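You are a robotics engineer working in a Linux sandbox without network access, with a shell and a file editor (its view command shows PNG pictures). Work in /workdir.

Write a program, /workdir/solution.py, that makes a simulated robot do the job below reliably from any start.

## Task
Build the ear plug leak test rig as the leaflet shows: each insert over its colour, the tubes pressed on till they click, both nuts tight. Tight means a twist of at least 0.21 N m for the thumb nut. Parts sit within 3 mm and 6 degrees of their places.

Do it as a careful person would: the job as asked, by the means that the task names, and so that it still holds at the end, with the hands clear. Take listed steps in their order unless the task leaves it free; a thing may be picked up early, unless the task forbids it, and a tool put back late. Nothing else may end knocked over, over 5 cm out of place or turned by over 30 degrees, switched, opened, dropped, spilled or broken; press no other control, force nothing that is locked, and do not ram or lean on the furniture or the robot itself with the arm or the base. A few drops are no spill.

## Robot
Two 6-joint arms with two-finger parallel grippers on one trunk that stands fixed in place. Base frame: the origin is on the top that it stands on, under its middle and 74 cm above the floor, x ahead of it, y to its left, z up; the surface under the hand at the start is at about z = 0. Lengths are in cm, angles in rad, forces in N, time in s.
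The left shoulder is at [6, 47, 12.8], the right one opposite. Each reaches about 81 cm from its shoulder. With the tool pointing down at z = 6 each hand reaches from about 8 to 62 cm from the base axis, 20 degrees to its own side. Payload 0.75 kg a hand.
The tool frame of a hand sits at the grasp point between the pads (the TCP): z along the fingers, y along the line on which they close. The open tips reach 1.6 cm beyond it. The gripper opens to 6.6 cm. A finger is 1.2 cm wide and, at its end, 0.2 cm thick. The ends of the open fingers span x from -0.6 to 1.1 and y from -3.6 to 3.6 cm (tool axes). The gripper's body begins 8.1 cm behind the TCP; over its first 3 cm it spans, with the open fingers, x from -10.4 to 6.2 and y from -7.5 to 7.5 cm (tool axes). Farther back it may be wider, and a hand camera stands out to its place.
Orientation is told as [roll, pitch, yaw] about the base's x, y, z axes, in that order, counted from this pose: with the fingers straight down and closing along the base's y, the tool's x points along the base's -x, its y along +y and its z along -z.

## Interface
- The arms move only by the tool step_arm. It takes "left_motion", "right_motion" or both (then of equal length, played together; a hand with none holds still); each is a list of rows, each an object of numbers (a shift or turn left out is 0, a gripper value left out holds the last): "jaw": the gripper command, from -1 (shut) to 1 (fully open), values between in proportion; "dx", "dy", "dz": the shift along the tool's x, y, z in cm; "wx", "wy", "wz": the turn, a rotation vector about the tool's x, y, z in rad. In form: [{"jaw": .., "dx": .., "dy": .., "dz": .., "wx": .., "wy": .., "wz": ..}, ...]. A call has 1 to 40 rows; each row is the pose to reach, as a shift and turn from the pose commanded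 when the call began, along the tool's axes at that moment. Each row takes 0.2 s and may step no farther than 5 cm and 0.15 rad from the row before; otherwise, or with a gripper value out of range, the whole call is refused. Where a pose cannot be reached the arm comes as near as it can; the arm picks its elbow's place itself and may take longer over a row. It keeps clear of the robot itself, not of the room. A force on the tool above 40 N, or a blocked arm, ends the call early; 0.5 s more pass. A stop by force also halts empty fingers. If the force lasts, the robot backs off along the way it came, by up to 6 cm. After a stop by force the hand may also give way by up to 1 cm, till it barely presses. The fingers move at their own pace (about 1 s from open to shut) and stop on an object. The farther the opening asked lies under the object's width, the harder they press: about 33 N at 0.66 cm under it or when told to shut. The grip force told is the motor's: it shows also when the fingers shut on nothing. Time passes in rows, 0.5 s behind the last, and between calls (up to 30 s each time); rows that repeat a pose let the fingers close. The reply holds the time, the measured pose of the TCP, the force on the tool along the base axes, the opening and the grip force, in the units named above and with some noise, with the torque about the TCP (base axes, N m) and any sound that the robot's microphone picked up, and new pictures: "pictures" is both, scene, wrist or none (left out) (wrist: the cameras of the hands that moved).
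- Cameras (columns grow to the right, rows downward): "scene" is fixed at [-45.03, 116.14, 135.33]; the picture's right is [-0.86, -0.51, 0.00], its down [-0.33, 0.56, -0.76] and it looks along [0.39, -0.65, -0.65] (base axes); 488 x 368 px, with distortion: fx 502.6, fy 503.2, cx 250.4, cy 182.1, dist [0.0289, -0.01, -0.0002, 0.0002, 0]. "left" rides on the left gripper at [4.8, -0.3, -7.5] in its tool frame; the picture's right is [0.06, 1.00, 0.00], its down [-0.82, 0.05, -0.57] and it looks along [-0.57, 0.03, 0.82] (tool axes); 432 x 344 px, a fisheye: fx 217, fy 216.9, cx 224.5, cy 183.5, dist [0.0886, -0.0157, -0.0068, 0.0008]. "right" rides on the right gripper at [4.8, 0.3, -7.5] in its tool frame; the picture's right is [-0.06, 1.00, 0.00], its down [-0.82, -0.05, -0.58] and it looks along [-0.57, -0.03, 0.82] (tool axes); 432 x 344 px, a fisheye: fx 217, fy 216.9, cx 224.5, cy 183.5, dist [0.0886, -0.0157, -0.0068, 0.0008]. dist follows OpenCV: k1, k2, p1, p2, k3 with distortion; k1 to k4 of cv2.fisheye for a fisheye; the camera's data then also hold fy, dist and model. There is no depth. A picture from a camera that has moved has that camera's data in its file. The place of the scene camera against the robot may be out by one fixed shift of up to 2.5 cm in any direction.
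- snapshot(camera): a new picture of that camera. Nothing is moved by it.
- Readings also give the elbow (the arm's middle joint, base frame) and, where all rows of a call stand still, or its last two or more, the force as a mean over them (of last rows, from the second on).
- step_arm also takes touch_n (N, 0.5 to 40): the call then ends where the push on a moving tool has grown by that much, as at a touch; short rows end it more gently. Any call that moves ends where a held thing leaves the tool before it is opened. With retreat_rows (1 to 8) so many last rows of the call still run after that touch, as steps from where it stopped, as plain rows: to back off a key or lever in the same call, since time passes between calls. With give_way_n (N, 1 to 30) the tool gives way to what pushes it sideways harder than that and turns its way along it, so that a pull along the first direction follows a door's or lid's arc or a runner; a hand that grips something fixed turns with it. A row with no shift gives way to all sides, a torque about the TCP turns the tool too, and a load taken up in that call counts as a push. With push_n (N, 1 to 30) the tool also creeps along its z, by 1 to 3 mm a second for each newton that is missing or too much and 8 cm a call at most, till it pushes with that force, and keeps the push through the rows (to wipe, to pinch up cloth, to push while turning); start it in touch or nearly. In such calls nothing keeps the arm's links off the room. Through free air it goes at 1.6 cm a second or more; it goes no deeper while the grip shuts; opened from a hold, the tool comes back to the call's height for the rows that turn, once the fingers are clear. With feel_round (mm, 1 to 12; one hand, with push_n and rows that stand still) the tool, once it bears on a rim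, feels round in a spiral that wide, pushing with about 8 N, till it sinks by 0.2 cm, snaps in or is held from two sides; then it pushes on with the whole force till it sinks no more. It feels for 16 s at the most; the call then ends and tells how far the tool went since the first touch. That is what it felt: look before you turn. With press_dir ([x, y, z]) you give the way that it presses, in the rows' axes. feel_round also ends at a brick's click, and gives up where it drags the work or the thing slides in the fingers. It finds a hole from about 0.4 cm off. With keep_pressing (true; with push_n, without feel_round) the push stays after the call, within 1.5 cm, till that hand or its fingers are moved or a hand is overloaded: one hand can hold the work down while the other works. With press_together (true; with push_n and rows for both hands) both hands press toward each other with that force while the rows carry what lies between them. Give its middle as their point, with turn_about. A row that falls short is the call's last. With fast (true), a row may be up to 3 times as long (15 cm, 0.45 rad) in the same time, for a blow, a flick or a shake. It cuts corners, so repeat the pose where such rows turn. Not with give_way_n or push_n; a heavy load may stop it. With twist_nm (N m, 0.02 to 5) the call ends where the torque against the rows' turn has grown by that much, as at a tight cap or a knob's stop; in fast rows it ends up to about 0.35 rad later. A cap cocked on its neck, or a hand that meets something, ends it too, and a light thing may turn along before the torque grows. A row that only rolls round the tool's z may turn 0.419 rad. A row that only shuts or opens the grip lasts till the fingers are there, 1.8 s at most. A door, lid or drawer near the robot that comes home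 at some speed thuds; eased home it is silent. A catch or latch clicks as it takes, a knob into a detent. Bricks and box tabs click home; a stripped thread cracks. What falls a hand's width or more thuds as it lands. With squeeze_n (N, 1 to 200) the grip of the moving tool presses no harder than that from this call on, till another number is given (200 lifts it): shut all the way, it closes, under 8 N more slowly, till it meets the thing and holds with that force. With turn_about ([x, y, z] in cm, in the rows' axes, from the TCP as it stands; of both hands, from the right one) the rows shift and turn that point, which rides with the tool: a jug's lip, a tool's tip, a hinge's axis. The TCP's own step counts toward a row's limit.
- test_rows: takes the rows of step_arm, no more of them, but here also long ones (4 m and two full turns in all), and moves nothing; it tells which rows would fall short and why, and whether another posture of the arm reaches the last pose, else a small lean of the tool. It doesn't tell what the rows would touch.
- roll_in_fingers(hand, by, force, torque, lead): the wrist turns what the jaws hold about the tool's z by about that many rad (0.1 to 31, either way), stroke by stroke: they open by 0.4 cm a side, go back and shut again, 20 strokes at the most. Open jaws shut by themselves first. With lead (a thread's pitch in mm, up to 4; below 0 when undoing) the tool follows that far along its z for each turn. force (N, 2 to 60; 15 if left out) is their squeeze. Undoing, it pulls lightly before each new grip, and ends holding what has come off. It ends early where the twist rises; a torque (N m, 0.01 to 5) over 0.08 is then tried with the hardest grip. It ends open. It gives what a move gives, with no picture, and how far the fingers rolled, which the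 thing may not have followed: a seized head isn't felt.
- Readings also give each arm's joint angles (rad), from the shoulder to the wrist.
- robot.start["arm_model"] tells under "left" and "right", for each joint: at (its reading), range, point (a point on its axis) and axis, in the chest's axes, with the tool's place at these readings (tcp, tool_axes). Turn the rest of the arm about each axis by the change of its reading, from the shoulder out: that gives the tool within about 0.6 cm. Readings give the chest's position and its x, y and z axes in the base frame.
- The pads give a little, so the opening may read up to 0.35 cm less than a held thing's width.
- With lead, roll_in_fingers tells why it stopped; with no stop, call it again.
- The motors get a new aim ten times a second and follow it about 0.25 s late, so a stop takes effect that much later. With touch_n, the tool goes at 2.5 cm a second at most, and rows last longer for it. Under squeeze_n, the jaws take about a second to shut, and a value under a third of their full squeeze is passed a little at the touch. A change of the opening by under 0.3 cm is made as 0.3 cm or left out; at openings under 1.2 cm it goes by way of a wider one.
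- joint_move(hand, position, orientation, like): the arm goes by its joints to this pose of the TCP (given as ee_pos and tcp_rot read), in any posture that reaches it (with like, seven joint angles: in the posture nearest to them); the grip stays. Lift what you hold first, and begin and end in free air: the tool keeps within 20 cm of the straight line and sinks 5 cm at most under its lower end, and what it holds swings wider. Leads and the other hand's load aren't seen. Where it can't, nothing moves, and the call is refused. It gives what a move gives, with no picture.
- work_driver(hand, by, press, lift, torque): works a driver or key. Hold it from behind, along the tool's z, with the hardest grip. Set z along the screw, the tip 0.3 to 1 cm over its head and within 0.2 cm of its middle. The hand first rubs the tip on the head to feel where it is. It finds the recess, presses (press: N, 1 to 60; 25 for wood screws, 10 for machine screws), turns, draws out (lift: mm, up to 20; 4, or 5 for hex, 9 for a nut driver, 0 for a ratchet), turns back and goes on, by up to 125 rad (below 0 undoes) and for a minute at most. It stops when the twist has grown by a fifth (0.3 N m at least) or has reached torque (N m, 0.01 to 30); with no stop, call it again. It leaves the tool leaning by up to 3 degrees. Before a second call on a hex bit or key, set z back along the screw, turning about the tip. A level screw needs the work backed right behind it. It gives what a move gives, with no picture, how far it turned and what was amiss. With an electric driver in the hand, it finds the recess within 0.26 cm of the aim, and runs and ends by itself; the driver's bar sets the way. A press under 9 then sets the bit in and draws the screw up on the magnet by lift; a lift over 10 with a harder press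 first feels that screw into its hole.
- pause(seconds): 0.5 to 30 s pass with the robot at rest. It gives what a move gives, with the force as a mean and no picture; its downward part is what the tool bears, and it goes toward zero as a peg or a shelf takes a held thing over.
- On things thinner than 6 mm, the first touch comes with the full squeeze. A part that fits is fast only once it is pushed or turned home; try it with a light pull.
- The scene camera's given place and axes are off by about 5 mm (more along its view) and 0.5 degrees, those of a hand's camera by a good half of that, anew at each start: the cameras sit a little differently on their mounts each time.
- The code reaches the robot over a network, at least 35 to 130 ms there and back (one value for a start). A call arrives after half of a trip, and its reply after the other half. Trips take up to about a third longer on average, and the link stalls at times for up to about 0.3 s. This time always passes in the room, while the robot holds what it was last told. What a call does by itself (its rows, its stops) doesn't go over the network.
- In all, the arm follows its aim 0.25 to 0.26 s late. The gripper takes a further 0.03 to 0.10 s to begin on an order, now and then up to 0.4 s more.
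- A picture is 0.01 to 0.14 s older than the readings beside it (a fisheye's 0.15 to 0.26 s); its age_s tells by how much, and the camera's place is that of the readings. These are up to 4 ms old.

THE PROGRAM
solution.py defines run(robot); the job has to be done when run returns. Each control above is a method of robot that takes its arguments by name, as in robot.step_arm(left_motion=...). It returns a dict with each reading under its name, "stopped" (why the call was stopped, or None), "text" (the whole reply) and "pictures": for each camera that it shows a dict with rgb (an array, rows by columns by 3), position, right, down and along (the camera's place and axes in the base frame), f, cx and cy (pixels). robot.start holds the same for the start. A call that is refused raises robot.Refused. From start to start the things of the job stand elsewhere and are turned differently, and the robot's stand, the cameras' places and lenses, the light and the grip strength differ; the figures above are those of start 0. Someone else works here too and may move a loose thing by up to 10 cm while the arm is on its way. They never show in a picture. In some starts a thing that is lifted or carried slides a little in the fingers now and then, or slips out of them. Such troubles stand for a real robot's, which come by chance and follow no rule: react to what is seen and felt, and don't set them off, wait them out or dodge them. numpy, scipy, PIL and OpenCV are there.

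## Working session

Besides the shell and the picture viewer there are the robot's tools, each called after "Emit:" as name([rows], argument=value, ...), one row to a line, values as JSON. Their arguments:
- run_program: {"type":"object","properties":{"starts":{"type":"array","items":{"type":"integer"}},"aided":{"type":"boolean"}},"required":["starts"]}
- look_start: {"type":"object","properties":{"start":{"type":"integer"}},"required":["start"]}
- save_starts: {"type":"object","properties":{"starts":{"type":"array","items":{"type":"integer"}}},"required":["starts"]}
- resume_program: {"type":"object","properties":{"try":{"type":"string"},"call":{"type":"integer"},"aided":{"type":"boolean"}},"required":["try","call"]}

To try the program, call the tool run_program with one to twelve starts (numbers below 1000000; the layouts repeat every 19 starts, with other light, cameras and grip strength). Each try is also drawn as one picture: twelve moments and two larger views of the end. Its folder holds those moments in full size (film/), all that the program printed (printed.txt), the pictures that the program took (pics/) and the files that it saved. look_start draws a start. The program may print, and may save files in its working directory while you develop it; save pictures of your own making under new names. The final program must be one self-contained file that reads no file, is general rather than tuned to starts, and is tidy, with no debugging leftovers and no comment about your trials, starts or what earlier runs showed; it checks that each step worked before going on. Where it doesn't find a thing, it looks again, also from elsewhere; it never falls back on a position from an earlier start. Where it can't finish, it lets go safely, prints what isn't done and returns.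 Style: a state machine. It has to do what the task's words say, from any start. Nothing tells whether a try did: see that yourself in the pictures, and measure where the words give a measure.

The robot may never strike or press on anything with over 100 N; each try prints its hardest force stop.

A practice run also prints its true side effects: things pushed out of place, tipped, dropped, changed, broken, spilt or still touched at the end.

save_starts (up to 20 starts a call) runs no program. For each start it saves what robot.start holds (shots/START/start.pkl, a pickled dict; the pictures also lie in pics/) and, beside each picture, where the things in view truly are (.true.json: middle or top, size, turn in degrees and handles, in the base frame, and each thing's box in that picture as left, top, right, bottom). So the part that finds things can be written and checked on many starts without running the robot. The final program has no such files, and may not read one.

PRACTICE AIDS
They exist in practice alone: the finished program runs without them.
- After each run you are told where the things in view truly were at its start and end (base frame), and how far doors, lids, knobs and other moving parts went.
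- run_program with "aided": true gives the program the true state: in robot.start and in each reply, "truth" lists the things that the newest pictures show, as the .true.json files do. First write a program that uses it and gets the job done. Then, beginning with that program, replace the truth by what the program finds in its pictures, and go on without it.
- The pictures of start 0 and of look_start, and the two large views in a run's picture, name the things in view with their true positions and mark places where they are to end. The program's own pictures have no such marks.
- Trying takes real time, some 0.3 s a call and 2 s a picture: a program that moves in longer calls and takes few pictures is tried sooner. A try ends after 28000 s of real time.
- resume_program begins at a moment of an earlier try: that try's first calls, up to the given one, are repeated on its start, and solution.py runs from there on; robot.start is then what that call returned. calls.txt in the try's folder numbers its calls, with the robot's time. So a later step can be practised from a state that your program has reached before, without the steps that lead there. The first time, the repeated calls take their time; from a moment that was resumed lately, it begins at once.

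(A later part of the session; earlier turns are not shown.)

```bash
cd /workdir && cat src/30_kinematics.py src/40_vision.py
```

```text
# -------------------------------------------------------------------------------- kinematics

UPPER_ARM, FOREARM, HAND_LENGTH = np.array([5.96, 0.0, 30.0]), 30.0, 19.97
JOINT_LOW = np.array([-3.05, -1.81, 0.035, -3.05, 0.12, -3.05])
JOINT_HIGH = np.array([3.05, 1.22, 3.1, 3.05, 2.199, 3.05])
# Expected size of the errors: six joint offsets, the camera's mount, the shoulder's place.
CALIBRATION_SIGMA = np.array([0.02, 0.012, 0.012, 0.05, 0.04, 0.04,
                              0.006, 0.006, 0.006, 0.3, 0.3, 0.45,
                              0.002, 0.002, 0.002, 0.5, 0.3, 0.3])


class Kinematics:
    """One arm: where its readings say it is, and where it truly is after calibration."""

    def __init__(self, name):
        self.name = name
        self.side = 1 if name == "left" else -1
        self.shoulder = np.array([6.0, 47.0 * self.side, 12.8])
        self.errors = np.zeros(18)
        self.mounts = []  # the camera's place on the tool, as each picture gave it
        self.mount_doubt = 22  # pixels by which the fingers may show off their place

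    def read_joints(self, reply):
        attitude = Rotation.from_euler("xyz", reply[self.name + "_tcp_rot"]).as_matrix()
        pose = frame(attitude, reply[self.name + "_ee_pos"] - self.shoulder) @ DOWN
        joints = self.nominal_joints(pose)
        told = np.delete(reply[self.name + "_joint angles"], 2)
        return told if joints is None or abs(joints - told).max() > 0.01 else (joints + told) / 2

    def links(self, joints):
        """The frame behind each joint and then the tool's, from the shoulder."""
        hand = -self.side
        steps = [turn(z=hand * joints[0]), turn(y=joints[1]), frame(rot((0, joints[2], 0)), UPPER_ARM),
                 frame(rot((0, 0, hand * joints[3])), (0, 0, FOREARM)), turn(y=joints[4]),
                 turn(z=hand * joints[5]), shift(z=HAND_LENGTH)]
        return list(itertools.accumulate(steps, np.matmul))

    def nominal_tool(self, joints):
        return shift(*self.shoulder) @ self.links(joints)[-1]

    def nominal_joints(self, pose):
        """Joint angles for a pose that is given from the shoulder, or None out of reach."""
        upper, bend = norm(UPPER_ARM), np.arctan2(UPPER_ARM[0], UPPER_ARM[2])
        wrist = pose[:3, 3] - HAND_LENGTH * pose[:3, 2]
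        cosine = (wrist @ wrist - upper ** 2 - FOREARM ** 2) / (2 * upper * FOREARM)
        if abs(cosine) > 1:
            return None
        elbow, bearing = np.arccos(cosine), np.arctan2(wrist[1], wrist[0])
        lean = np.arctan2(np.hypot(*wrist[:2]), wrist[2]) - np.arctan2(FOREARM * np.sin(elbow), upper + FOREARM * cosine)
        rest = (rot((0, 0, bearing)) @ rot((0, lean + elbow, 0))).T @ pose[:3, :3]
        hand = -self.side
        return np.array([hand * bearing, lean - bend, elbow + bend, hand * np.arctan2(rest[1, 2], rest[0, 2]),
                         np.arccos(np.clip(rest[2, 2], -1, 1)), hand * np.arctan2(rest[2, 1], -rest[2, 0])])

    def root(self):
        return shift(*self.shoulder) @ twist(self.errors[12:])

    def mount(self):
        return twist(np.mean(self.mounts, axis=0)) @ twist(self.errors[6:12])

    def true_links(self, joints):
        return self.root() @ np.array(self.links(joints + self.errors[:6]))

    def tool(self, joints):
        return self.true_links(joints)[-1]

    def joints_for(self, pose, margin=0.05):
        """The readings at which the tool is truly at the pose, or None."""
        joints = self.nominal_joints(inv(self.root()) @ pose)
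        if joints is None:
            return None
        joints = joints - self.errors[:6]
        inside = np.all(joints > JOINT_LOW + margin) and np.all(joints < JOINT_HIGH - margin)
        return joints if inside and joints[2] > 0.3 + margin else None

    def jacobian(self, links):
        """The hand's twist in the base frame for a turn of each joint."""
        about = np.array([2, 1, 1, 2, 1, 2])
        axes = links[np.arange(6), :3, about] * np.where(about == 2, -self.side, 1)[:, None]
        return np.c_[axes, np.cross(links[:6, :3, 3], axes)].T

    def camera(self, joints, mount):
        """The camera's pose, and its twist in the base frame for each calibration value."""
        links = self.true_links(joints)
        pose = links[-1] @ mount @ twist(self.errors[6:12])
        return pose, np.hstack([self.jacobian(links), adjoint(pose), adjoint(self.root())])


# ------------------------------------------------------------------------------------ vision

# Chroma (log red/green, log blue/green) of each material, counted from the table's.
TONES = {"table": (0.0, 0.0), "grey": (-0.18, 0.27), "blue": (-0.65, 0.72), "green": (-0.72, -0.13),
         "orange": (0.38, -0.42), "brass": (0.08, -0.68), "teal": (-0.84, 0.35)}
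TONE_INDEX = {name: index for index, name in enumerate(TONES)}


class View:
    """One picture of a hand camera, with the readings that go with it."""

    def __init__(self, arm, reply):
        self.arm, self.lens = arm, reply["pictures"][arm.name]
        self.joints = arm.read_joints(reply)
        self.opening = reply[arm.name + "_gripper_width"]
        axes = Rotation.from_matrix(np.array([self.lens[k] for k in ("right", "down", "along")]).T)
        self.mount = inv(arm.nominal_tool(self.joints)) @ frame(axes.as_matrix(), self.lens["position"])
        arm.mounts.append(untwist(self.mount))
        image = cv2.GaussianBlur(self.lens["rgb"].astype(np.float32), (0, 0), 0.7)
        self.size = np.array(image.shape[1::-1])
        self.slopes = cv2.Sobel(image, -1, 1, 0) / 8, cv2.Sobel(image, -1, 0, 1) / 8
        log = np.log(cv2.GaussianBlur(image, (0, 0), 0.7) + 6)
        self.colour = np.dstack([log[..., 0] - log[..., 1], log[..., 2] - log[..., 1], log.mean(2)])
        rows, columns = np.indices(image.shape[:2])
        self.field = np.pad(np.hypot(columns - self.lens["cx"], rows - self.lens["cy"])[4:-4, 4:-4] < 250, 4)
        self.clear = self.clear_of_fingers()
        self.tones = self.ridges = None
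        self.loads = []  # the shape of what the hand holds, with its pose in the camera's frame

    def camera(self):
        return self.arm.camera(self.joints, self.mount)[0]

    def project(self, points):
        """Pixels of points that are given in the camera's frame."""
        radius = np.hypot(points[..., 0], points[..., 1]) + 1e-9
        angle = np.minimum(np.arctan2(radius, points[..., 2]), 1.35)
        scale = angle * np.polyval(np.r_[self.lens["dist"][3::-1], 1], angle ** 2) / radius
        return points[..., :2] * scale[..., None] * (self.lens["f"], self.lens["fy"]) + (self.lens["cx"], self.lens["cy"])

    def pick(self, layer, pixels):
        index = np.clip(np.rint(pixels), 0, self.size - 1).astype(int)
        return layer[index[..., 1], index[..., 0]]

    def clear_of_fingers(self):
        """The pixels that show neither the fingers nor the rim of the lens."""
        covered = np.zeros(self.size[::-1], np.uint8)
        for finger in self.project(apply(inv(self.arm.mount()), fingers(self.opening))):
            for near, far in zip(finger, finger[1:]):
                cv2.fillConvexPoly(covered, cv2.convexHull(np.vstack([near, far]).astype(np.int32)), 1)
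        gap = cv2.distanceTransform(1 - covered, cv2.DIST_L2, 3)
        dark = ((self.lens["rgb"].max(2) < 62) & (gap < self.arm.mount_doubt)).astype(np.uint8)
        dark = cv2.dilate(cv2.morphologyEx(dark, cv2.MORPH_OPEN, np.ones((3, 3))), np.ones((7, 7)))
        return self.field & (gap > 3) & (dark == 0)

    def between_fingers(self):
        """The view of a held part, which the fingers never cover."""
        view = copy.copy(self)
        view.clear, view.ridges = self.field, None
        return view

    def classify(self, table_colour):
        """Names each pixel's material, after following the picture's white balance."""
        pixels = self.colour[self.clear][::5]
        for _ in range(2):
            alike = pixels[norm(pixels[:, :2] - table_colour[:2]) < 0.15]
            if len(alike) > 1000:
                table_colour = np.median(alike, axis=0)
        self.colour = self.colour - table_colour
        self.tones = np.argmin([norm(self.colour[..., :2] - tone) for tone in TONES.values()], axis=0)

    def find_edges(self, pixels, normals, printed, reach):
        """The offset along each normal to the likeliest edge, and whether there is one."""
        steps = np.arange(-reach - 1, reach + 1.01, 0.5)
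        across = pixels[:, None] + steps[:, None] * normals[:, None]
        rise = 0
        for side in (-1.2, 0, 1.2):
            at = (across + side * (normals[:, None, ::-1] * (1, -1))).astype(np.float32)
            for axis in (0, 1):
                rise = rise + cv2.remap(self.slopes[axis], at, None, cv2.INTER_LINEAR) * normals[:, None, None, axis] / 3
        rise = np.where(printed[:, None], 3 * np.gradient(rise.mean(2), axis=1), norm(rise))
        peak = (rise[:, 1:-1] > rise[:, :-2]) & (rise[:, 1:-1] >= rise[:, 2:])
        merit = peak * np.minimum(rise[:, 1:-1], 14) * np.exp(-0.5 * (steps[1:-1] / (0.6 * reach)) ** 2)
        best = merit.argmax(1) + 1
        before, top, after = (rise[np.arange(len(pixels)), best + k] for k in (-1, 0, 1))
        offset = steps[best] + np.clip(0.25 * (before - after) / np.minimum(before - 2 * top + after, -1e-6), -0.5, 0.5)
        return offset, peak.any(1) & (top > 3.0)

    def ridge_maps(self):
        """Blurred edge strength for eight directions of the normal."""
        if self.ridges is None:
            strength = [np.minimum(norm(self.slopes[0] * np.float32(np.cos(a)) + self.slopes[1] * np.float32(np.sin(a))), 12)
                        for a in np.arange(8) * np.pi / 8]
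            pure = [np.where(self.clear, np.maximum(strength[k] - 0.7 * strength[k - 4], 0), np.float32(1)) for k in range(8)]
            self.ridges = np.array([cv2.GaussianBlur(layer, (0, 0), 1.5) for layer in pure])
        return self.ridges


class Edges(NamedTuple):
    """The edge points of a thing that are in sight."""
    points: np.ndarray
    runs: np.ndarray      # the thing's axis along which each edge runs
    printed: np.ndarray
    pixels: np.ndarray
    normals: np.ndarray
    jacobian: np.ndarray  # how far each pixel moves along its normal with the thing's pose


@dataclass
class Fit:
    """A thing's pose in a camera's frame, with what the edges say about it (twists in the thing's frame)."""
    pose: np.ndarray
    information: np.ndarray = None
    target: np.ndarray = None
    count: int = 0       # edge points in sight
    matched: float = 0   # the share of them that lies on an edge
    weakest: float = 0   # that share for the edges of the worst direction
    coloured: float = 0  # the share of the surface in sight that has the thing's colour

    def good(self):
        return self.count >= 20 and self.matched > 0.55 and self.weakest > 0.35 and self.coloured > 0.5


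class Fitter:
    """Fits one shape to one view, near a guess. All poses are in the camera's frame."""

    EDGE_SIGMA = 0.7

    def __init__(self, view, shape, tone, guess, axes, sigma, blockers=()):
        self.view, self.shape, self.tone, self.guess, self.blockers = view, shape, tone, guess, blockers
        self.stiffness = adjoint(inv(axes) @ guess) / np.asarray(sigma)[:, None]

    def in_sight(self, points):
        seen = (points[:, 2] > 0.5) & self.view.pick(self.view.clear, self.view.project(points))
        for shape, pose in self.blockers:
            if seen.any():
                seen[seen] = ~shape.hides(inv(pose)[:3, 3], apply(inv(pose), points[seen]), grow=0.05)
        return seen

    def edges(self, pose):
        eye = inv(pose)[:3, 3]
        points, tangents, printed = self.shape.outline(eye)
        seen = ~self.shape.hides(eye, points) & self.in_sight(apply(pose, points))
        points, tangents = points[seen], tangents[seen]
        pixels = self.view.project(apply(pose, points))
        slopes = np.stack([self.view.project(apply(pose, points + 0.01 * axis)) - pixels for axis in np.eye(3)], 1) / 0.01
        normals = unit(np.einsum("nk,nkd->nd", tangents, slopes))[:, ::-1] * (-1, 1)
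        pull = np.einsum("nkd,nd->nk", slopes, normals)
        return Edges(points, abs(tangents).argmax(1), printed[seen], pixels, normals, np.c_[np.cross(points, pull), pull])

    def surface(self, pose):
        """Points a little inside the thing that nothing else covers."""
        middle = self.shape.skin.mean(0)
        points = middle + 0.75 * (self.shape.skin[self.shape.skin[:, 2] < 9] - middle)
        return points[self.in_sight(apply(pose, points))]

    def refine(self, pose, reaches=(4, 3, 2, 2)):
        prior = self.stiffness.T @ self.stiffness
        for reach in reaches:
            _, runs, printed, pixels, normals, jacobian = self.edges(pose)
            if len(pixels) < 12:
                return Fit(pose)
            offsets, found = self.view.find_edges(pixels, normals, printed, reach)
            step = np.zeros(6)
            for _ in range(4):
                weights = found / (1 + (4 * (offsets - jacobian @ step) / reach) ** 2) / self.EDGE_SIGMA ** 2
                information = jacobian.T @ (weights[:, None] * jacobian)
                pull = jacobian.T @ (weights * offsets)
                step = np.linalg.solve(information + prior, pull - prior @ untwist(inv(self.guess) @ pose))
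            pose = pose @ twist(step)
        target = np.linalg.solve(information + 0.05 * prior, pull - information @ step)
        range_sigma = norm(pose[:3, 3]) * 0.3 / (np.ptp(pixels, axis=0).max() + 1)
        noise = np.diag([0.002] * 3 + [0.04] * 3) ** 2
        noise[3:, 3:] += range_sigma ** 2 * np.outer(unit(pose[:3, 3]), unit(pose[:3, 3]))
        noise = adjoint(inv(pose)) @ noise @ adjoint(inv(pose)).T
        hits = found & (abs(offsets - jacobian @ step) < 1.0)
        weakest = min((hits[runs == axis].sum() + 3) / ((runs == axis).sum() + 4) for axis in range(3))
        return Fit(pose, np.linalg.solve(np.eye(6) + information @ noise, information), target, len(pixels),
                   hits.mean(), weakest, self.share(pose, self.tone))

    def share(self, pose, tone):
        """How much of the thing's place shows this material; low where little of it is in sight."""
        tones = self.view.pick(self.view.tones, self.view.project(apply(pose, self.surface(pose))))
        return np.sum(tones == TONE_INDEX[tone]) / (len(tones) + 3)

    def search(self):
        """The pose within the guess's doubt that best lies on edges and on the thing's colour."""
        points, _, _, _, normals, _ = self.edges(self.guess)
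        if len(points) < 12:
            return self.guess
        rng = np.random.default_rng(0)
        keep = rng.permutation(len(points))[:120]
        direction = np.rint(np.arctan2(normals[keep, 1], normals[keep, 0]) * 8 / np.pi).astype(int) % 8
        probes = np.vstack([points[keep], rng.permutation(self.surface(self.guess))[:30]])
        ridges, toned = self.view.ridge_maps(), self.view.tones == TONE_INDEX[self.tone]
        mean, scatter, scale = np.zeros(6), np.eye(6), np.linalg.inv(self.stiffness)
        for count in (1500, 1000, 500, 400, 400, 300, 300):
            trials = rng.multivariate_normal(mean, scatter, count)
            twists = trials @ scale.T
            moved = probes @ Rotation.from_rotvec(twists[:, :3]).as_matrix().transpose(0, 2, 1) + twists[:, None, 3:]
            index = np.clip(np.rint(self.view.project(apply(self.guess, moved))), 0, self.view.size - 1).astype(int)
            on_edge, inside = index[:, :len(keep)], index[:, len(keep):]
            score = ridges[direction, on_edge[..., 1], on_edge[..., 0]].mean(1) - 0.03 * (trials ** 2).sum(1)
            score += 3 * toned[inside[..., 1], inside[..., 0]].sum(1) / max(inside.shape[1], 1)
            best = trials[np.argsort(-score)[:30]]
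            mean, scatter = best.mean(0), 1.5 * np.cov(best.T) + 0.001 * np.eye(6)
        return self.guess @ twist(scale @ mean)

    def run(self, thorough=False):
        fit = self.refine(self.guess)
        if thorough or fit.matched < 0.75 or not fit.good():
            other = self.refine(self.search(), (3, 2, 2))
            if other.count * other.matched * other.good() > fit.count * fit.matched * fit.good():
                fit = other
        return fit
```

```bash
cd /workdir && cat src/50_world.py src/60_motion.py
```

```text
# ------------------------------------------------------------------------------------- world

@dataclass(eq=False)
class Body:
    kind: str
    tone: str
    pose: np.ndarray
    seat: np.ndarray = None  # its pose on the base, once it is part of the rig
    sightings: list = field(default_factory=list)  # (arm, joints, mount, fit) since it last moved

    @property
    def shape(self):
        return SHAPES[self.kind]

    @property
    def centre(self):
        return apply(self.pose, self.shape.skin.mean(0))

    def __str__(self):
        return f"{self.tone} insert" if self.kind == "insert" else self.kind


# How each thing lies on the table: its pose from the middle of its footprint, and that footprint.
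LYING_TUBE = shift(x=-4.0, z=1.55) @ turn(y=np.pi / 2)
LEANING_LEAFLET = shift(y=-4.0) @ turn(x=1.222)
RESTING = {"leaflet": (LEANING_LEAFLET, 42.0, 8.0), "deck": (np.eye(4), 22.4, 5.0), "bar": (np.eye(4), 22.4, 4.0),
           "tray": (np.eye(4), 15.6, 4.4), "tube": (LYING_TUBE, 8.0, 3.2), "insert": (np.eye(4), 3.4, 3.4),
           "nut": (np.eye(4), 2.6, 2.6)}
INVENTORY = [("leaflet", "grey", 1), ("deck", "grey", 1), ("bar", "grey", 1), ("tray", "grey", 1), ("tube", "grey", 3),
             ("insert", "blue", 1), ("insert", "orange", 1), ("insert", "green", 1), ("nut", "brass", 2)]
CELL = 0.4
GRID = np.stack(np.meshgrid(np.arange(-16, 68, CELL), np.arange(-64, 64, CELL), [1.0]), -1)[:, :, 0]


class TopView:
    """Several views merged into a plan of the table, to find things by their footprints."""

    def __init__(self, views, tall):
        cells = GRID.reshape(-1, 3)
        self.votes = {name: np.zeros(len(cells)) for name in [*TONES, "dark", "all"]}
        for view in views:
            camera = view.camera()
            local = apply(inv(camera), cells)
            pixels = view.project(local)
            seen = (local[:, 2] > 0) & view.pick(view.clear, pixels) & (norm(local) < 2.2 * camera[2, 3])
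            for body in tall:
                eye = apply(inv(body.pose), camera[:3, 3])
                seen[seen] = ~body.shape.hides(eye, apply(inv(body.pose), cells[seen]), grow=0.5)
            weight = seen * (camera[2, 3] / norm(local)) ** 4
            tones = view.pick(view.tones, pixels)
            for name, index in TONE_INDEX.items():
                self.votes[name] += weight * (tones == index)
            self.votes["dark"] += weight * (tones == TONE_INDEX["grey"]) * (view.pick(view.colour, pixels)[:, 2] < -0.3)
            self.votes["all"] += weight
        self.known = self.votes["all"] > 0

    def erase(self, body):
        self.known &= body.shape.distance(apply(inv(body.pose), GRID.reshape(-1, 3))) > 0.8

    def candidates(self, kind, tone, count):
        """The likeliest resting poses of a thing, best first."""
        rest, length, width = RESTING[kind]
        votes = {"bar": self.votes["dark"], "deck": self.votes["grey"] - self.votes["dark"]}.get(kind, self.votes[tone])
        share = (self.known * votes / (self.votes["all"] + 1e-9)).reshape(GRID.shape[:2]).astype(np.float32)
        known = self.known.reshape(share.shape).astype(np.float32)
        reach = int((np.hypot(length, width) / 2 + 2.5) / CELL)
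        x, y = np.meshgrid(*[CELL * np.arange(-reach, reach + 1)] * 2)
        yaws = [0.0] if length == width else np.arange(-np.pi, 0, 2.0 / max(length, 15))
        best, best_yaw = np.zeros(share.shape), np.zeros(share.shape)
        for yaw in yaws:
            along, across = x * np.cos(yaw) + y * np.sin(yaw), y * np.cos(yaw) - x * np.sin(yaw)
            outside = np.maximum(abs(along) - length / 2, abs(across) - width / 2)
            border = (outside > 0.3) & (outside < 1.8) & ((across < 0) | (kind != "leaflet"))
            inner, outer = ((zone / zone.sum()).astype(np.float32) for zone in (outside < 0, border))
            blur = [cv2.filter2D(layer, -1, zone, borderType=cv2.BORDER_CONSTANT)
                    for layer, zone in ((share, inner), (known, inner), (share, outer), (known, outer))]
            score = blur[0] / np.maximum(blur[1], 0.75) - blur[2] / np.maximum(blur[3], 0.5)
            best_yaw[score > best] = yaw
            best = np.maximum(best, score)
        for _ in range(count):
            cell = np.unravel_index(best.argmax(), best.shape)
            if best[cell] < 0.4:
                return
            yield shift(*GRID[cell][:2]) @ turn(z=best_yaw[cell]) @ rest
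            best[norm(GRID - GRID[cell]) < 0.3 * length + 2] = 0


class World:
    """Where the things are, and the calibration of both arms, from all the pictures so far."""

    def __init__(self, arms):
        self.arms = arms
        self.base = None
        self.bodies = []   # the base and every part that is not in a hand
        self.retired = []  # things as they lay before they moved: these still calibrate

    def fitter(self, view, body, doubt=0.4, tilt=0.015, camera=None):
        """The fitter for a standing thing near its known pose."""
        to_camera = inv(view.camera() if camera is None else camera)
        blockers = [(other.shape, to_camera @ other.pose) for other in self.bodies if other is not body] + view.loads
        yaw = min(1.5 * doubt / np.ptp(body.shape.skin, axis=0).max(), 0.3)
        axes = to_camera @ shift(*body.centre[:2], body.pose[2, 3])
        sigma = (tilt, tilt, yaw, doubt, doubt, min(doubt, 0.3 + 10 * tilt))
        return Fitter(view, body.shape, body.tone, to_camera @ body.pose, axes, sigma, blockers)

    def note(self, view, body, fit):
        body.sightings.append((view.arm, view.joints, view.mount, fit))

    def forget(self, body):
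        """The thing has moved or may have: its earlier sightings no longer place it."""
        if body.sightings:
            self.retired.append(Body(body.kind, body.tone, body.pose, sightings=body.sightings))
        body.sightings = []

    def solve(self, rounds=2):
        """Gauss-Newton over the calibration and the x, y and yaw of all things seen on the table."""
        things = [body for body in self.bodies + self.retired if body.sightings]
        slot = {arm: 18 * k + np.arange(18) for k, arm in enumerate(self.arms)}
        size = 18 * len(self.arms)
        for _ in range(rounds):
            hessian = np.diag(np.r_[np.tile(CALIBRATION_SIGMA, len(self.arms)), np.tile([1.0, 30, 30], len(things))] ** -2)
            gradient = hessian @ np.r_[np.concatenate([arm.errors for arm in self.arms]), np.zeros(3 * len(things))]
            for k, body in enumerate(things):
                to_body, sliding = adjoint(inv(body.pose)), adjoint(shift(*body.centre))[:, 2:5]
                for arm, joints, mount, fit in body.sightings:
                    camera, by_errors = arm.camera(joints, mount)
                    miss = untwist(inv(fit.pose) @ inv(camera) @ body.pose) - fit.target
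                    jacobian = to_body @ np.hstack([-by_errors, sliding])
                    weighted = jacobian.T @ fit.information / (1 + miss @ fit.information @ miss / 16)
                    index = np.r_[slot[arm], size + 3 * k + np.arange(3)]
                    hessian[np.ix_(index, index)] += weighted @ jacobian
                    gradient[index] += weighted @ miss
            step = -np.linalg.solve(hessian, gradient)
            for arm in self.arms:
                arm.errors = arm.errors + step[slot[arm]]
            for body, (yaw, x, y) in zip(things, step[size:].reshape(-1, 3)):
                body.pose = shift(*body.centre + (x, y, 0)) @ turn(z=yaw) @ shift(*-body.centre) @ body.pose
        for body in self.bodies:
            if body.seat is not None:
                body.pose = self.base.pose @ body.seat

    @staticmethod
    def bases_from_labels(view):
        """The poses of the base that pairs of blue and green patches suggest."""
        camera = view.camera()
        cells = GRID.reshape(-1, 3) + (0, 0, BASE_TOP - 1.0)
        local = apply(inv(camera), cells)
        pixels = view.project(local)
        tones = np.where(view.pick(view.clear, pixels) & (norm(local) < 55), view.pick(view.tones, pixels), 0)
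        spots = []
        for colour in ("blue", "green"):
            patches = (tones == TONE_INDEX[colour]).reshape(GRID.shape[:2]).astype(np.uint8)
            _, _, stats, middles = cv2.connectedComponentsWithStats(cv2.dilate(patches, np.ones((3, 3))))
            spots.append(GRID[0, 0, :2] + CELL * middles[1:][stats[1:, cv2.CC_STAT_AREA] > 25])
        return [shift(*(blue + green) / 2) @ turn(z=np.arctan2(*(green - blue)[::-1])) @ shift(y=-LABEL_Y)
                for blue, green in itertools.product(*spots) if abs(norm(green - blue) - 10.4) < 1.5]

    def find_base(self, views):
        """Locks on to the base by its labels, which gives the first calibration."""
        for view in views:
            for pose in self.bases_from_labels(view):
                fit = self.fitter(view, Body("base", "grey", pose), 0.5, 0.04).run(thorough=True)
                if fit.good() and fit.count > 120 and fit.matched > 0.7:
                    if self.base is None:
                        self.base = Body("base", "grey", pose)
                        self.bodies.insert(0, self.base)
                    self.note(view, self.base, fit)
                    self.solve(4)
                    break

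    def sight(self, views, body, doubt, tilt=0.015):
        """Notes the thing in each view that shows it well; tells in how many it should have shown."""
        chances = 0
        for view in sorted(views, key=lambda view: norm(view.camera()[:3, 3] - body.centre)):
            camera = view.camera()
            local = apply(inv(camera), body.centre)
            if norm(local) < 2.2 * camera[2, 3] and (body.kind in ("base", "leaflet") or
                                                     view.pick(view.clear, view.project(local))):
                fit = self.fitter(view, body, doubt, tilt).run()
                chances += fit.count >= 20
                if fit.good():
                    self.note(view, body, fit)
        return chances

    def missing(self, kind, tone, count):
        return count - sum(body.kind == kind and body.tone == tone for body in self.bodies)

    def detect(self, views, inventory):
        """Adds the things of the inventory that the views show and that are not known yet."""
        plan = TopView(views, [body for body in self.bodies if body.kind in ("base", "leaflet") or body.seat is not None])
        for body in self.bodies:
            plan.erase(body)
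        for kind, tone, count in inventory:
            if self.missing(kind, tone, count) <= 0:
                continue
            for pose in plan.candidates(kind, tone, count + 3):
                body = Body(kind, tone, pose)
                chances = self.sight(views, body, 2.0 if kind == "leaflet" else 0.7)
                if body.sightings and len(body.sightings) >= 0.4 * chances:
                    self.bodies.append(body)
                    self.solve()
                    plan.erase(body)
                    if self.missing(kind, tone, count) <= 0:
                        break
        return plan

    def resight(self, views):
        """Fits everything afresh in the views, now that the calibration is better."""
        for body in self.bodies:
            earlier, body.sightings = body.sightings, []
            self.sight(views, body, 0.3)
            body.sightings = body.sightings or earlier
        self.solve(3)

    def update(self, view):
        """Checks the standing things against a new view. Gives those that it showed; drops those that are gone."""
        camera, shown = view.camera(), []
        for body in [body for body in self.bodies if body.seat is None and norm(body.centre - camera[:3, 3]) < 42]:
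            fitter = self.fitter(view, body)
            fit = fitter.run()
            if fit.good():
                miss = untwist(inv(fit.pose) @ fitter.guess) - fit.target
                if miss @ fit.information @ miss > 60:
                    self.forget(body)
                self.note(view, body, fit)
                shown.append(body)
            elif fitter.share(fitter.guess, "table") > 0.6:
                self.remove(body)
        self.solve()
        return shown

    def remove(self, body):
        self.forget(body)
        self.bodies.remove(body)


# ------------------------------------------------------------------------------------ motion

FULL_OPENING = 6.6
STIFFNESS = np.array([4300, 21000, 42000, 7000, 3700, 1040])  # of each joint's drive, in N cm per rad


def friction(joints):
    """Command minus reading for each joint at rest, and by how much more it trails when it moves."""
    reach = rot((0, joints[1], 0))[0] @ UPPER_ARM + FOREARM * np.sin(joints[1] + joints[2])
    shoulder = 0.45 * max(reach, 20) - 1
    return np.array([[0, -3 - shoulder, -6, 0, 0, 0], [3, shoulder, 7, 3, 5, 3]]) * 1e-3


class Arm(Kinematics):
    """Moves one arm along joint paths and makes up for its friction and sag."""

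    def __init__(self, name, link):
        super().__init__(name)
        self.link = link
        self.aim = self.joints                       # the readings that the last move was to reach
        self.command = self.nominal_tool(self.aim)   # the pose that the robot was last told
        self.sag = np.zeros((2, 6))                  # what the friction model misses, for each way
        self.lead = np.zeros(6)                      # from -1 to 1: the way each joint is being driven
        self.adrift = True                           # the robot has changed its command by itself

    @property
    def joints(self):
        return self.read_joints(self.link.readings)

    def read(self, name):
        return np.array(self.link.readings[f"{self.name}_{name}"])

    def command_for(self, joints):
        middle, slack = friction(joints)
        return joints + middle + self.lead * slack + (self.sag * [1 - self.lead, 1 + self.lead]).mean(0)

    def learn(self, gain):
        share = np.array([0.7 - 0.3 * self.lead, 0.7 + 0.3 * self.lead])
        self.sag = np.clip(self.sag + gain * share * (self.aim - self.joints), -0.02, 0.02)

    def send(self, commands, jaw=None, picture=False, **options):
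        """Plays one row for each set of joint commands; gives the last reply."""
        for first in range(0, len(commands), 40):
            poses = [self.nominal_tool(joints) for joints in commands[first:first + 40]]
            rows = [dict(zip(("wx", "wy", "wz", "dx", "dy", "dz"), untwist(inv(self.command) @ pose).tolist()))
                    for pose in poses]
            if jaw is not None:
                rows = [dict(row, jaw=float(jaw)) for row in rows]
            if picture and first + 40 >= len(commands):
                options["pictures"] = "wrist"
            reply = self.link.call("step_arm", **{self.name + "_motion": rows}, **options)
            self.command = poses[-1]
            if reply["stopped"] or "out of reach" in reply["text"]:
                self.lose_track()
                break
        return reply

    def lose_track(self):
        self.aim = self.joints
        self.command = self.nominal_tool(self.aim)
        self.adrift = True

    def set_joints(self, aim, lead):
        """Tells the robot a nearby pose as an absolute one, which it takes up more exactly than a row."""
        self.aim, self.lead = aim, lead
        joints = self.command_for(aim)
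        self.command = self.nominal_tool(joints)
        attitude = Rotation.from_matrix((self.command @ inv(DOWN))[:3, :3]).as_euler("xyz")
        reply = self.link.call("joint_move", hand=self.name, position=self.command[:3, 3].tolist(),
                               orientation=attitude.tolist(), like=np.insert(joints, 2, 0).tolist())
        self.adrift = False
        if reply["stopped"]:
            self.lose_track()
        return reply

    def anchor(self):
        if self.adrift:
            self.set_joints(self.joints, np.zeros(6))

    def nudge(self, pose, learn=True):
        """A move of some millimetres. Joints that are in place stay where their friction holds them."""
        aim = self.path([pose])[0]
        gap = aim - self.joints
        reply = self.set_joints(aim, np.sign(gap) * (abs(gap) > 0.0009))
        if learn and not self.adrift:
            self.learn(0.4)
        return reply

    def follow(self, path, learn=True, **options):
        """Takes the readings through the path, one row for each entry."""
        start = self.joints
        wanted = np.clip(75 * np.diff(np.vstack([start, path]), axis=0) / friction(start)[1], -1, 1)
        ramp = int(3 * abs(wanted[0] - self.lead).max())
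        commands = []
        for joints, lead in zip([start] * ramp + list(path), [wanted[0]] * ramp + list(wanted)):
            self.lead = self.lead + np.clip(lead - self.lead, -1 / 3, 1 / 3)
            commands.append(self.command_for(joints))
        self.aim = path[-1]
        reply = self.send(commands + commands[-1:] * options.get("picture", False), **options)
        if learn and not self.adrift:
            self.learn(0.5)
        elif learn and not reply["stopped"]:
            self.command = self.nominal_tool(self.command_for(self.joints))
        return reply

    def pace(self, fine, step, **options):
        """Follows a finely given joint path at step cm a row, easing in and out."""
        poses = [self.nominal_tool(joints) for joints in fine]
        moves = np.array([untwist(inv(a) @ b) for a, b in zip(poses, poses[1:])])
        way = np.r_[0, np.cumsum(np.maximum(norm(moves[:, 3:]), 32 * norm(moves[:, :3])))]
        for count in itertools.count(1):
            rows = np.arange(count)
            steps = np.minimum(step, np.minimum(0.3 * 2.0 ** rows, 0.12 * 2.0 ** rows[::-1]))
            if steps.sum() >= way[-1]:
                break
        marks = np.cumsum(steps) * way[-1] / steps.sum()
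        return self.follow(np.array([np.interp(marks, way, column) for column in fine.T]).T, **options)

    def glide(self, waypoints, step=3.0, **options):
        """Goes by the joints through the waypoints, in free air."""
        self.anchor()
        corners = np.vstack([self.joints, waypoints])
        legs = [np.linspace(a, b, 13)[:-1] for a, b in zip(corners, corners[1:])]
        return self.pace(np.vstack(legs + [corners[-1]]), step, **options)

    def path(self, poses):
        path = [self.joints_for(pose, margin=-0.02) for pose in poses]
        if any(joints is None for joints in path):
            raise Setback("the way is out of reach")

    def straight(self, pose, step, **options):
        """Takes the tool along a straight line to the pose."""
        start = self.tool(self.joints)
        gap = untwist(inv(start) @ pose)
        return self.pace(self.path([start @ twist(share * gap) for share in np.linspace(0, 1, 21)]), step, **options)

    def push(self, pose, before, force):
        """Winds up the joints to push down with the force, and steers the tool back to the upright line through the pose."""
        self.aim = self.path([shift(z=self.tool(self.joints)[2, 3] - pose[2, 3]) @ pose])[0]
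        self.lead = np.zeros(6)
        self.learn(0.6)
        links = self.true_links(self.aim)
        wrench = np.r_[np.cross(apply(links[-1], FINGERTIP), (0, 0, -1)), 0, 0, -1]
        winding = wrench @ self.jacobian(links) / STIFFNESS
        return self.send([self.command_for(self.aim) + now * winding for now in ((before + force) / 2, force, force)])

    def rest(self, rows=4, **options):
        """Stands still, with the command in the middle of the friction's range."""
        commands = []
        for _ in range(rows):
            self.lead = self.lead - np.clip(self.lead, -1 / 3, 1 / 3)
            commands.append(self.command_for(self.aim))
        return self.send(commands, **options)

    def set_opening(self, opening, rows=6, **options):
        return self.rest(rows, jaw=np.clip(2 * opening / FULL_OPENING - 1, -1, 1), **options)


class Setback(Exception):
    """A step did not work; the state machine decides how to go on."""


class Link:
    """The connection to the robot, with its latest readings."""

    def __init__(self, robot):
        self.robot, self.readings = robot, dict(robot.start)
        self.clicked = False

    def call(self, name, **arguments):
        reply = getattr(self.robot, name)(**arguments)
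        self.readings.update(reply)
        self.clicked |= bool(re.search(r"heard:.*(snap|click)", reply["text"]))
        return reply
```

```bash
cd /workdir && cat src/70_planning.py
```

```text
# ---------------------------------------------------------------------------------- planning

WIDTH = {"tray": 4.4, "deck": 5.0, "bar": 4.0, "insert": 3.8, "tube": 3.2, "nut": 2.9}
FREE_AIR = 1.5  # the clearance that fast moves keep
LIFT = 5.5      # how high a part is lifted off the table


def grip_at(x, z, tilt, back=0.0):
    """The tool in a part's frame, closing along its y, with a point back from the fingertips at (x, z)."""
    return shift(x=x, z=z) @ turn(y=tilt) @ DOWN @ shift(*(0, 0, back) - FINGERTIP)


def make_grips():
    """The ways to hold each part, with a cost for each."""
    grips = {}
    for kind, tips in (("tray", 1.0), ("deck", 0.15), ("bar", 0.15)):
        grips[kind] = [(abs(tilt) + 0.25 * abs(x), grip_at(x, tips + 0.55 * abs(np.sin(tilt)), tilt))
                       for tilt in np.radians([-40, -30, -20, -14, -7, 0, 10, 20, 30]) for x in (-1.5, -0.75, 0, 0.75, 1.5)]
    grips["insert"] = [(1.5 * abs(tilt), grip_at(0, 1.9 + 0.3 * abs(tilt), tilt, 0.55))
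                       for tilt in np.radians([-40, -25, -12, 0, 12, 25, 40])]
    grips["tube"] = [(0.5 * abs(tilt), grip_at(0, height, tilt, 1.15 if abs(tilt) > 1.2 else 1.25))
                     for tilt, height in zip(np.radians([-90, -58, -45, -33, 33, 45, 58, 90]), [4, 5, 5.5, 6, 6, 5.5, 5, 4])]
    grips["nut"] = [(0.0, shift(z=0.2 + FINGERTIP[2]) @ DOWN)]
    grips["nut"] += [(1 + abs(tilt), grip_at(0, 0.75 + 0.4 * abs(tilt), tilt, 0.55)) for tilt in (-0.6, -0.3, 0.3, 0.6)]
    return grips


GRIPS = make_grips()
ON_RIM = [(6 * abs(tilt), grip_at(-0.45 * np.sign(tilt), 8.0 + 0.55 * abs(np.sin(tilt)), tilt))
          for tilt in np.radians([0, -8, 8, -16, 16, -24, 24])]
ROUND = [turn(z=angle) for angle in np.arange(24) * np.pi / 12]
SYMMETRIES = {"tray": ROUND[::12], "deck": ROUND[::12], "bar": ROUND[::12], "insert": ROUND, "nut": ROUND,
              "tube": ROUND + [shift(z=8.0) @ turn(y=np.pi) @ spin for spin in ROUND]}
# What belongs to the robot and stands on the table: the trunk and the feet of the arms.
FIXTURES = [(Shape().rod(0, 4.9, 0, 8.0).rod(-1.5, 4.5, 8.0, 60.0), np.eye(4))]
FIXTURES += [(Shape().rod(0, 11.0, 0, 6.0).rod(0, 7.0, 6.0, 17.0), shift(6.0, y)) for y in (-47.0, 47.0)]


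@dataclass
class Station:
    """A place where the tool takes or leaves a part, and the upright way to it from free air."""
    arm: Arm
    grip: np.ndarray      # the tool in the part's frame
    symmetry: np.ndarray  # the turn of the part's frame that the grip is counted in
    height: float
    top: np.ndarray       # the joints at the top of the way
    cost: float

    def tool(self, pose):
        return pose @ self.symmetry @ self.grip


class Space:
    """The distance to the nearest obstacle on a grid, and ways for the arms through it."""

    LOW, HIGH, STEP, CAP = np.array([-24.0, -62.0, -1.0]), np.array([68.0, 62.0, 62.0]), 0.5, 7.0

    def __init__(self, bodies):
        self.field = np.full(np.rint((self.HIGH - self.LOW) / self.STEP).astype(int), self.CAP, np.float32)
        for shape, pose in FIXTURES + [(body.shape, body.pose) for body in bodies]:
            extent = apply(pose, shape.skin)
            first = np.maximum((extent.min(0) - self.CAP - 2 - self.LOW) / self.STEP, 0).astype(int)
            last = np.minimum((extent.max(0) + self.CAP + 2 - self.LOW) / self.STEP, self.field.shape).astype(int)
            window = tuple(slice(a, max(a, b)) for a, b in zip(first, last))
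            cells = np.moveaxis(np.mgrid[window], 0, -1)
            gaps = shape.distance(apply(inv(pose), self.LOW + self.STEP * cells.reshape(-1, 3)))
            self.field[window] = np.minimum(self.field[window], gaps.reshape(cells.shape[:3]))

    def gap(self, points):
        index = np.moveaxis((points - self.LOW) / self.STEP, -1, 0)
        return np.minimum(map_coordinates(self.field, index, order=1, mode="nearest"),
                          np.minimum(self.HIGH[0] - points[..., 0], self.HIGH[1] - abs(points[..., 1])))

    def clearance(self, arm, joints, opening, load=None, over_table=True):
        """The least gap round the hand, the forearm, the elbow and a load (points in the tool's frame)."""
        links = arm.true_links(joints)
        hand, tips = apply(links[-1], HAND_SKIN), apply(links[-1], fingers(opening).reshape(-1, 3))
        forearm = np.linspace(links[2, :3, 3], links[3, :3, 3], 8)
        low = np.vstack([hand, tips] + ([] if load is None else [apply(links[-1], load)]))
        table = (low if over_table else hand)[:, 2].min()
        wall = self.HIGH[1] - abs(apply(links[1], UPPER_ARM * (0, 0, 1))[1]) - 8.0
        return min(self.gap(low).min(), np.minimum(self.gap(forearm), forearm[:, 2]).min() - 3.2, table, wall)

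    def way_out(self, points):
        """A small level shift that frees a part from what it lies against."""
        shifts = np.vstack([np.zeros(3), ring(0.7, 12), ring(1.4, 12)])
        gaps = self.gap(points + shifts[:, None]).min(1)
        return shifts[np.argmax(np.minimum(gaps, 1.2) - 0.2 * norm(shifts))]

    def station(self, arm, kind, pose, grip, symmetry, rise, least=0.3):
        """The station for this grip on a part at the pose, or None. The part has to rise by rise at least."""
        tool = pose @ symmetry @ grip
        opening = min(WIDTH[kind] + 1.6, FULL_OPENING)
        if tool[2, 2] > -0.45 or abs(tool[2, 1]) > 0.1 or apply(tool, fingers(opening))[..., 2].min() < 0.1:
            return None
        load, tightest, strain = apply(inv(symmetry @ grip), SHAPES[kind].skin), self.CAP, 0
        for height in np.r_[0, np.arange(1.0, rise, 1.5), np.arange(rise, 24, 1.5)]:
            joints = arm.joints_for(shift(z=height) @ tool)
            if joints is None:
                return None
            tightest = min(tightest, self.clearance(arm, joints, opening, over_table=False))
            if tightest < least:
                return None
            strain = max(strain, 0.75 - joints[2], 0.5 - joints[4], (abs(joints[[3, 5]]) - (1.3, 2.5)).max())
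            if height >= rise and self.clearance(arm, joints, opening, load) >= FREE_AIR:
                cost = 1.0 / min(tightest, 2.5) + 2 * strain + 0.02 * height + 0.1 * abs(joints[5]) + 0.1 * abs(joints[3])
                return Station(arm, grip, symmetry, height, joints, cost)
        return None

    def best_station(self, arm, kind, pose, grip, rise):
        stations = (self.station(arm, kind, pose, grip, symmetry, rise) for symmetry in SYMMETRIES[kind])
        return min(filter(None, stations), key=lambda station: station.cost, default=None)

    def stations(self, arms, kind, pose, rise, grips):
        """The best station for each arm and grip that has one."""
        found = {}
        for arm, (cost, grip) in itertools.product(arms, grips):
            station = self.best_station(arm, kind, pose, grip, rise)
            if station:
                station.cost += cost / 2
                found[arm, id(grip)] = station
        return found

    @staticmethod
    def direct(picks, drops):
        """The cheapest pair of stations with the same arm and grip: (cost, pick, drop)."""
        pairs = [(pick.cost + drops[key].cost, pick, drops[key]) for key, pick in picks.items() if key in drops]
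        return min(pairs, key=lambda pair: pair[0], default=(np.inf, None, None))

    def relay(self, kind, picks, drops):
        """A spot on the table from which the part can go on to the rig: (pick, drop at the spot, its pose there)."""
        if not picks or not drops:
            raise Setback("no grip reaches the part" if drops else "no grip reaches its place")
        rest, length, width = RESTING[kind]
        ends = [sorted(stations.values(), key=lambda station: station.cost)[:4] for stations in (picks, drops)]
        spots = []
        for x, y, yaw in itertools.product(range(8, 46, 2), range(-30, 31, 2), np.arange(1 if length == width else 8) * np.pi / 8):
            pose = shift(x, y) @ turn(z=yaw) @ rest
            room = self.gap(apply(pose, SHAPES[kind].skin[::3])).min()
            strain = sum(min(max(norm(station.arm.shoulder[:2] - (x, y)) - 42, 0) for station in end) for end in ends)
            if room > 1.2:
                spots.append((12 / min(room, 6) + 0.2 * strain + 0.02 * abs(x - 20), pose))
        best = (np.inf,)
        for tried, (_, pose) in enumerate(sorted(spots, key=lambda spot: spot[0])[:150]):
            legs = [min(((station.cost + other.cost, station, other) for station in end
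                         if (other := self.best_station(station.arm, kind, pose, station.grip, LIFT))),
                        key=lambda leg: leg[0], default=None) for end in ends]
            if all(legs) and legs[0][0] + legs[1][0] < best[0]:
                best = (legs[0][0] + legs[1][0], legs[0][1], legs[0][2], pose)
            if tried > 12 and best[0] < np.inf:
                break
        if best[0] == np.inf:
            raise Setback("there is no spot to pass the part on")
        return best[1:]

    def passable(self, arm, start, goal, opening, load, margin):
        reach = abs(goal - start) @ (60, 60, 50, 25, 27, 13) + 1e-6
        share = 0.0
        while share < 1:
            spare = self.clearance(arm, start + share * (goal - start), opening, load) - margin
            if spare < 0:
                return False
            share += (1.5 * spare + 1.0) / reach
        return True

    def route(self, arm, start, goal, opening, load=None):
        """Joint waypoints from start to goal, by a road map whose legs are checked as they are needed."""
        ends = [min(FREE_AIR - 0.2, 0.8 * self.clearance(arm, joints, opening, load) - 0.1) for joints in (start, goal)]
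        nodes, rng, checked = [start, goal], np.random.default_rng(0), {}
        for size in (2, 30, 90):
            for _ in range(40 * size):
                if len(nodes) >= size:
                    break
                share = rng.choice([0, 1, rng.random()])
                near = arm.tool(start + share * (goal - start) + rng.normal(size=6) * 0.004 * size * rng.random())
                offset = rng.normal(size=3) * (0.2 * size * rng.random(), 0.2 * size * rng.random(), 0)
                joints = arm.joints_for(shift(*offset + (0, 0, rng.uniform(0, max(28 - near[2, 3], 3)))) @ near)
                if joints is not None and self.clearance(arm, joints, opening, load) > FREE_AIR + 0.5:
                    nodes.append(joints)
            scaled = np.array(nodes) * (45, 45, 35, 15, 15, 6)
            lengths = norm(scaled[:, None] - scaled) + 3.0
            while True:
                for leg, free in checked.items():
                    lengths[leg] = lengths[leg[::-1]] = lengths[leg] if free else np.inf
                before = dijkstra(lengths, indices=1, return_predecessors=True)[1]
                if before[0] < 0:
                    break
                way = [0]
                while way[-1] != 1:
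                    way.append(before[way[-1]])
                for a, b in zip(way, way[1:]):
                    if (a, b) not in checked:
                        margin = min([FREE_AIR] + [ends[k] for k in (a, b) if k < 2])
                        checked[a, b] = self.passable(arm, nodes[a], nodes[b], opening, load, margin)
                    if not checked[a, b]:
                        break
                else:
                    return [nodes[k] for k in way[1:]]
        raise Setback("there is no free way for the arm")
```

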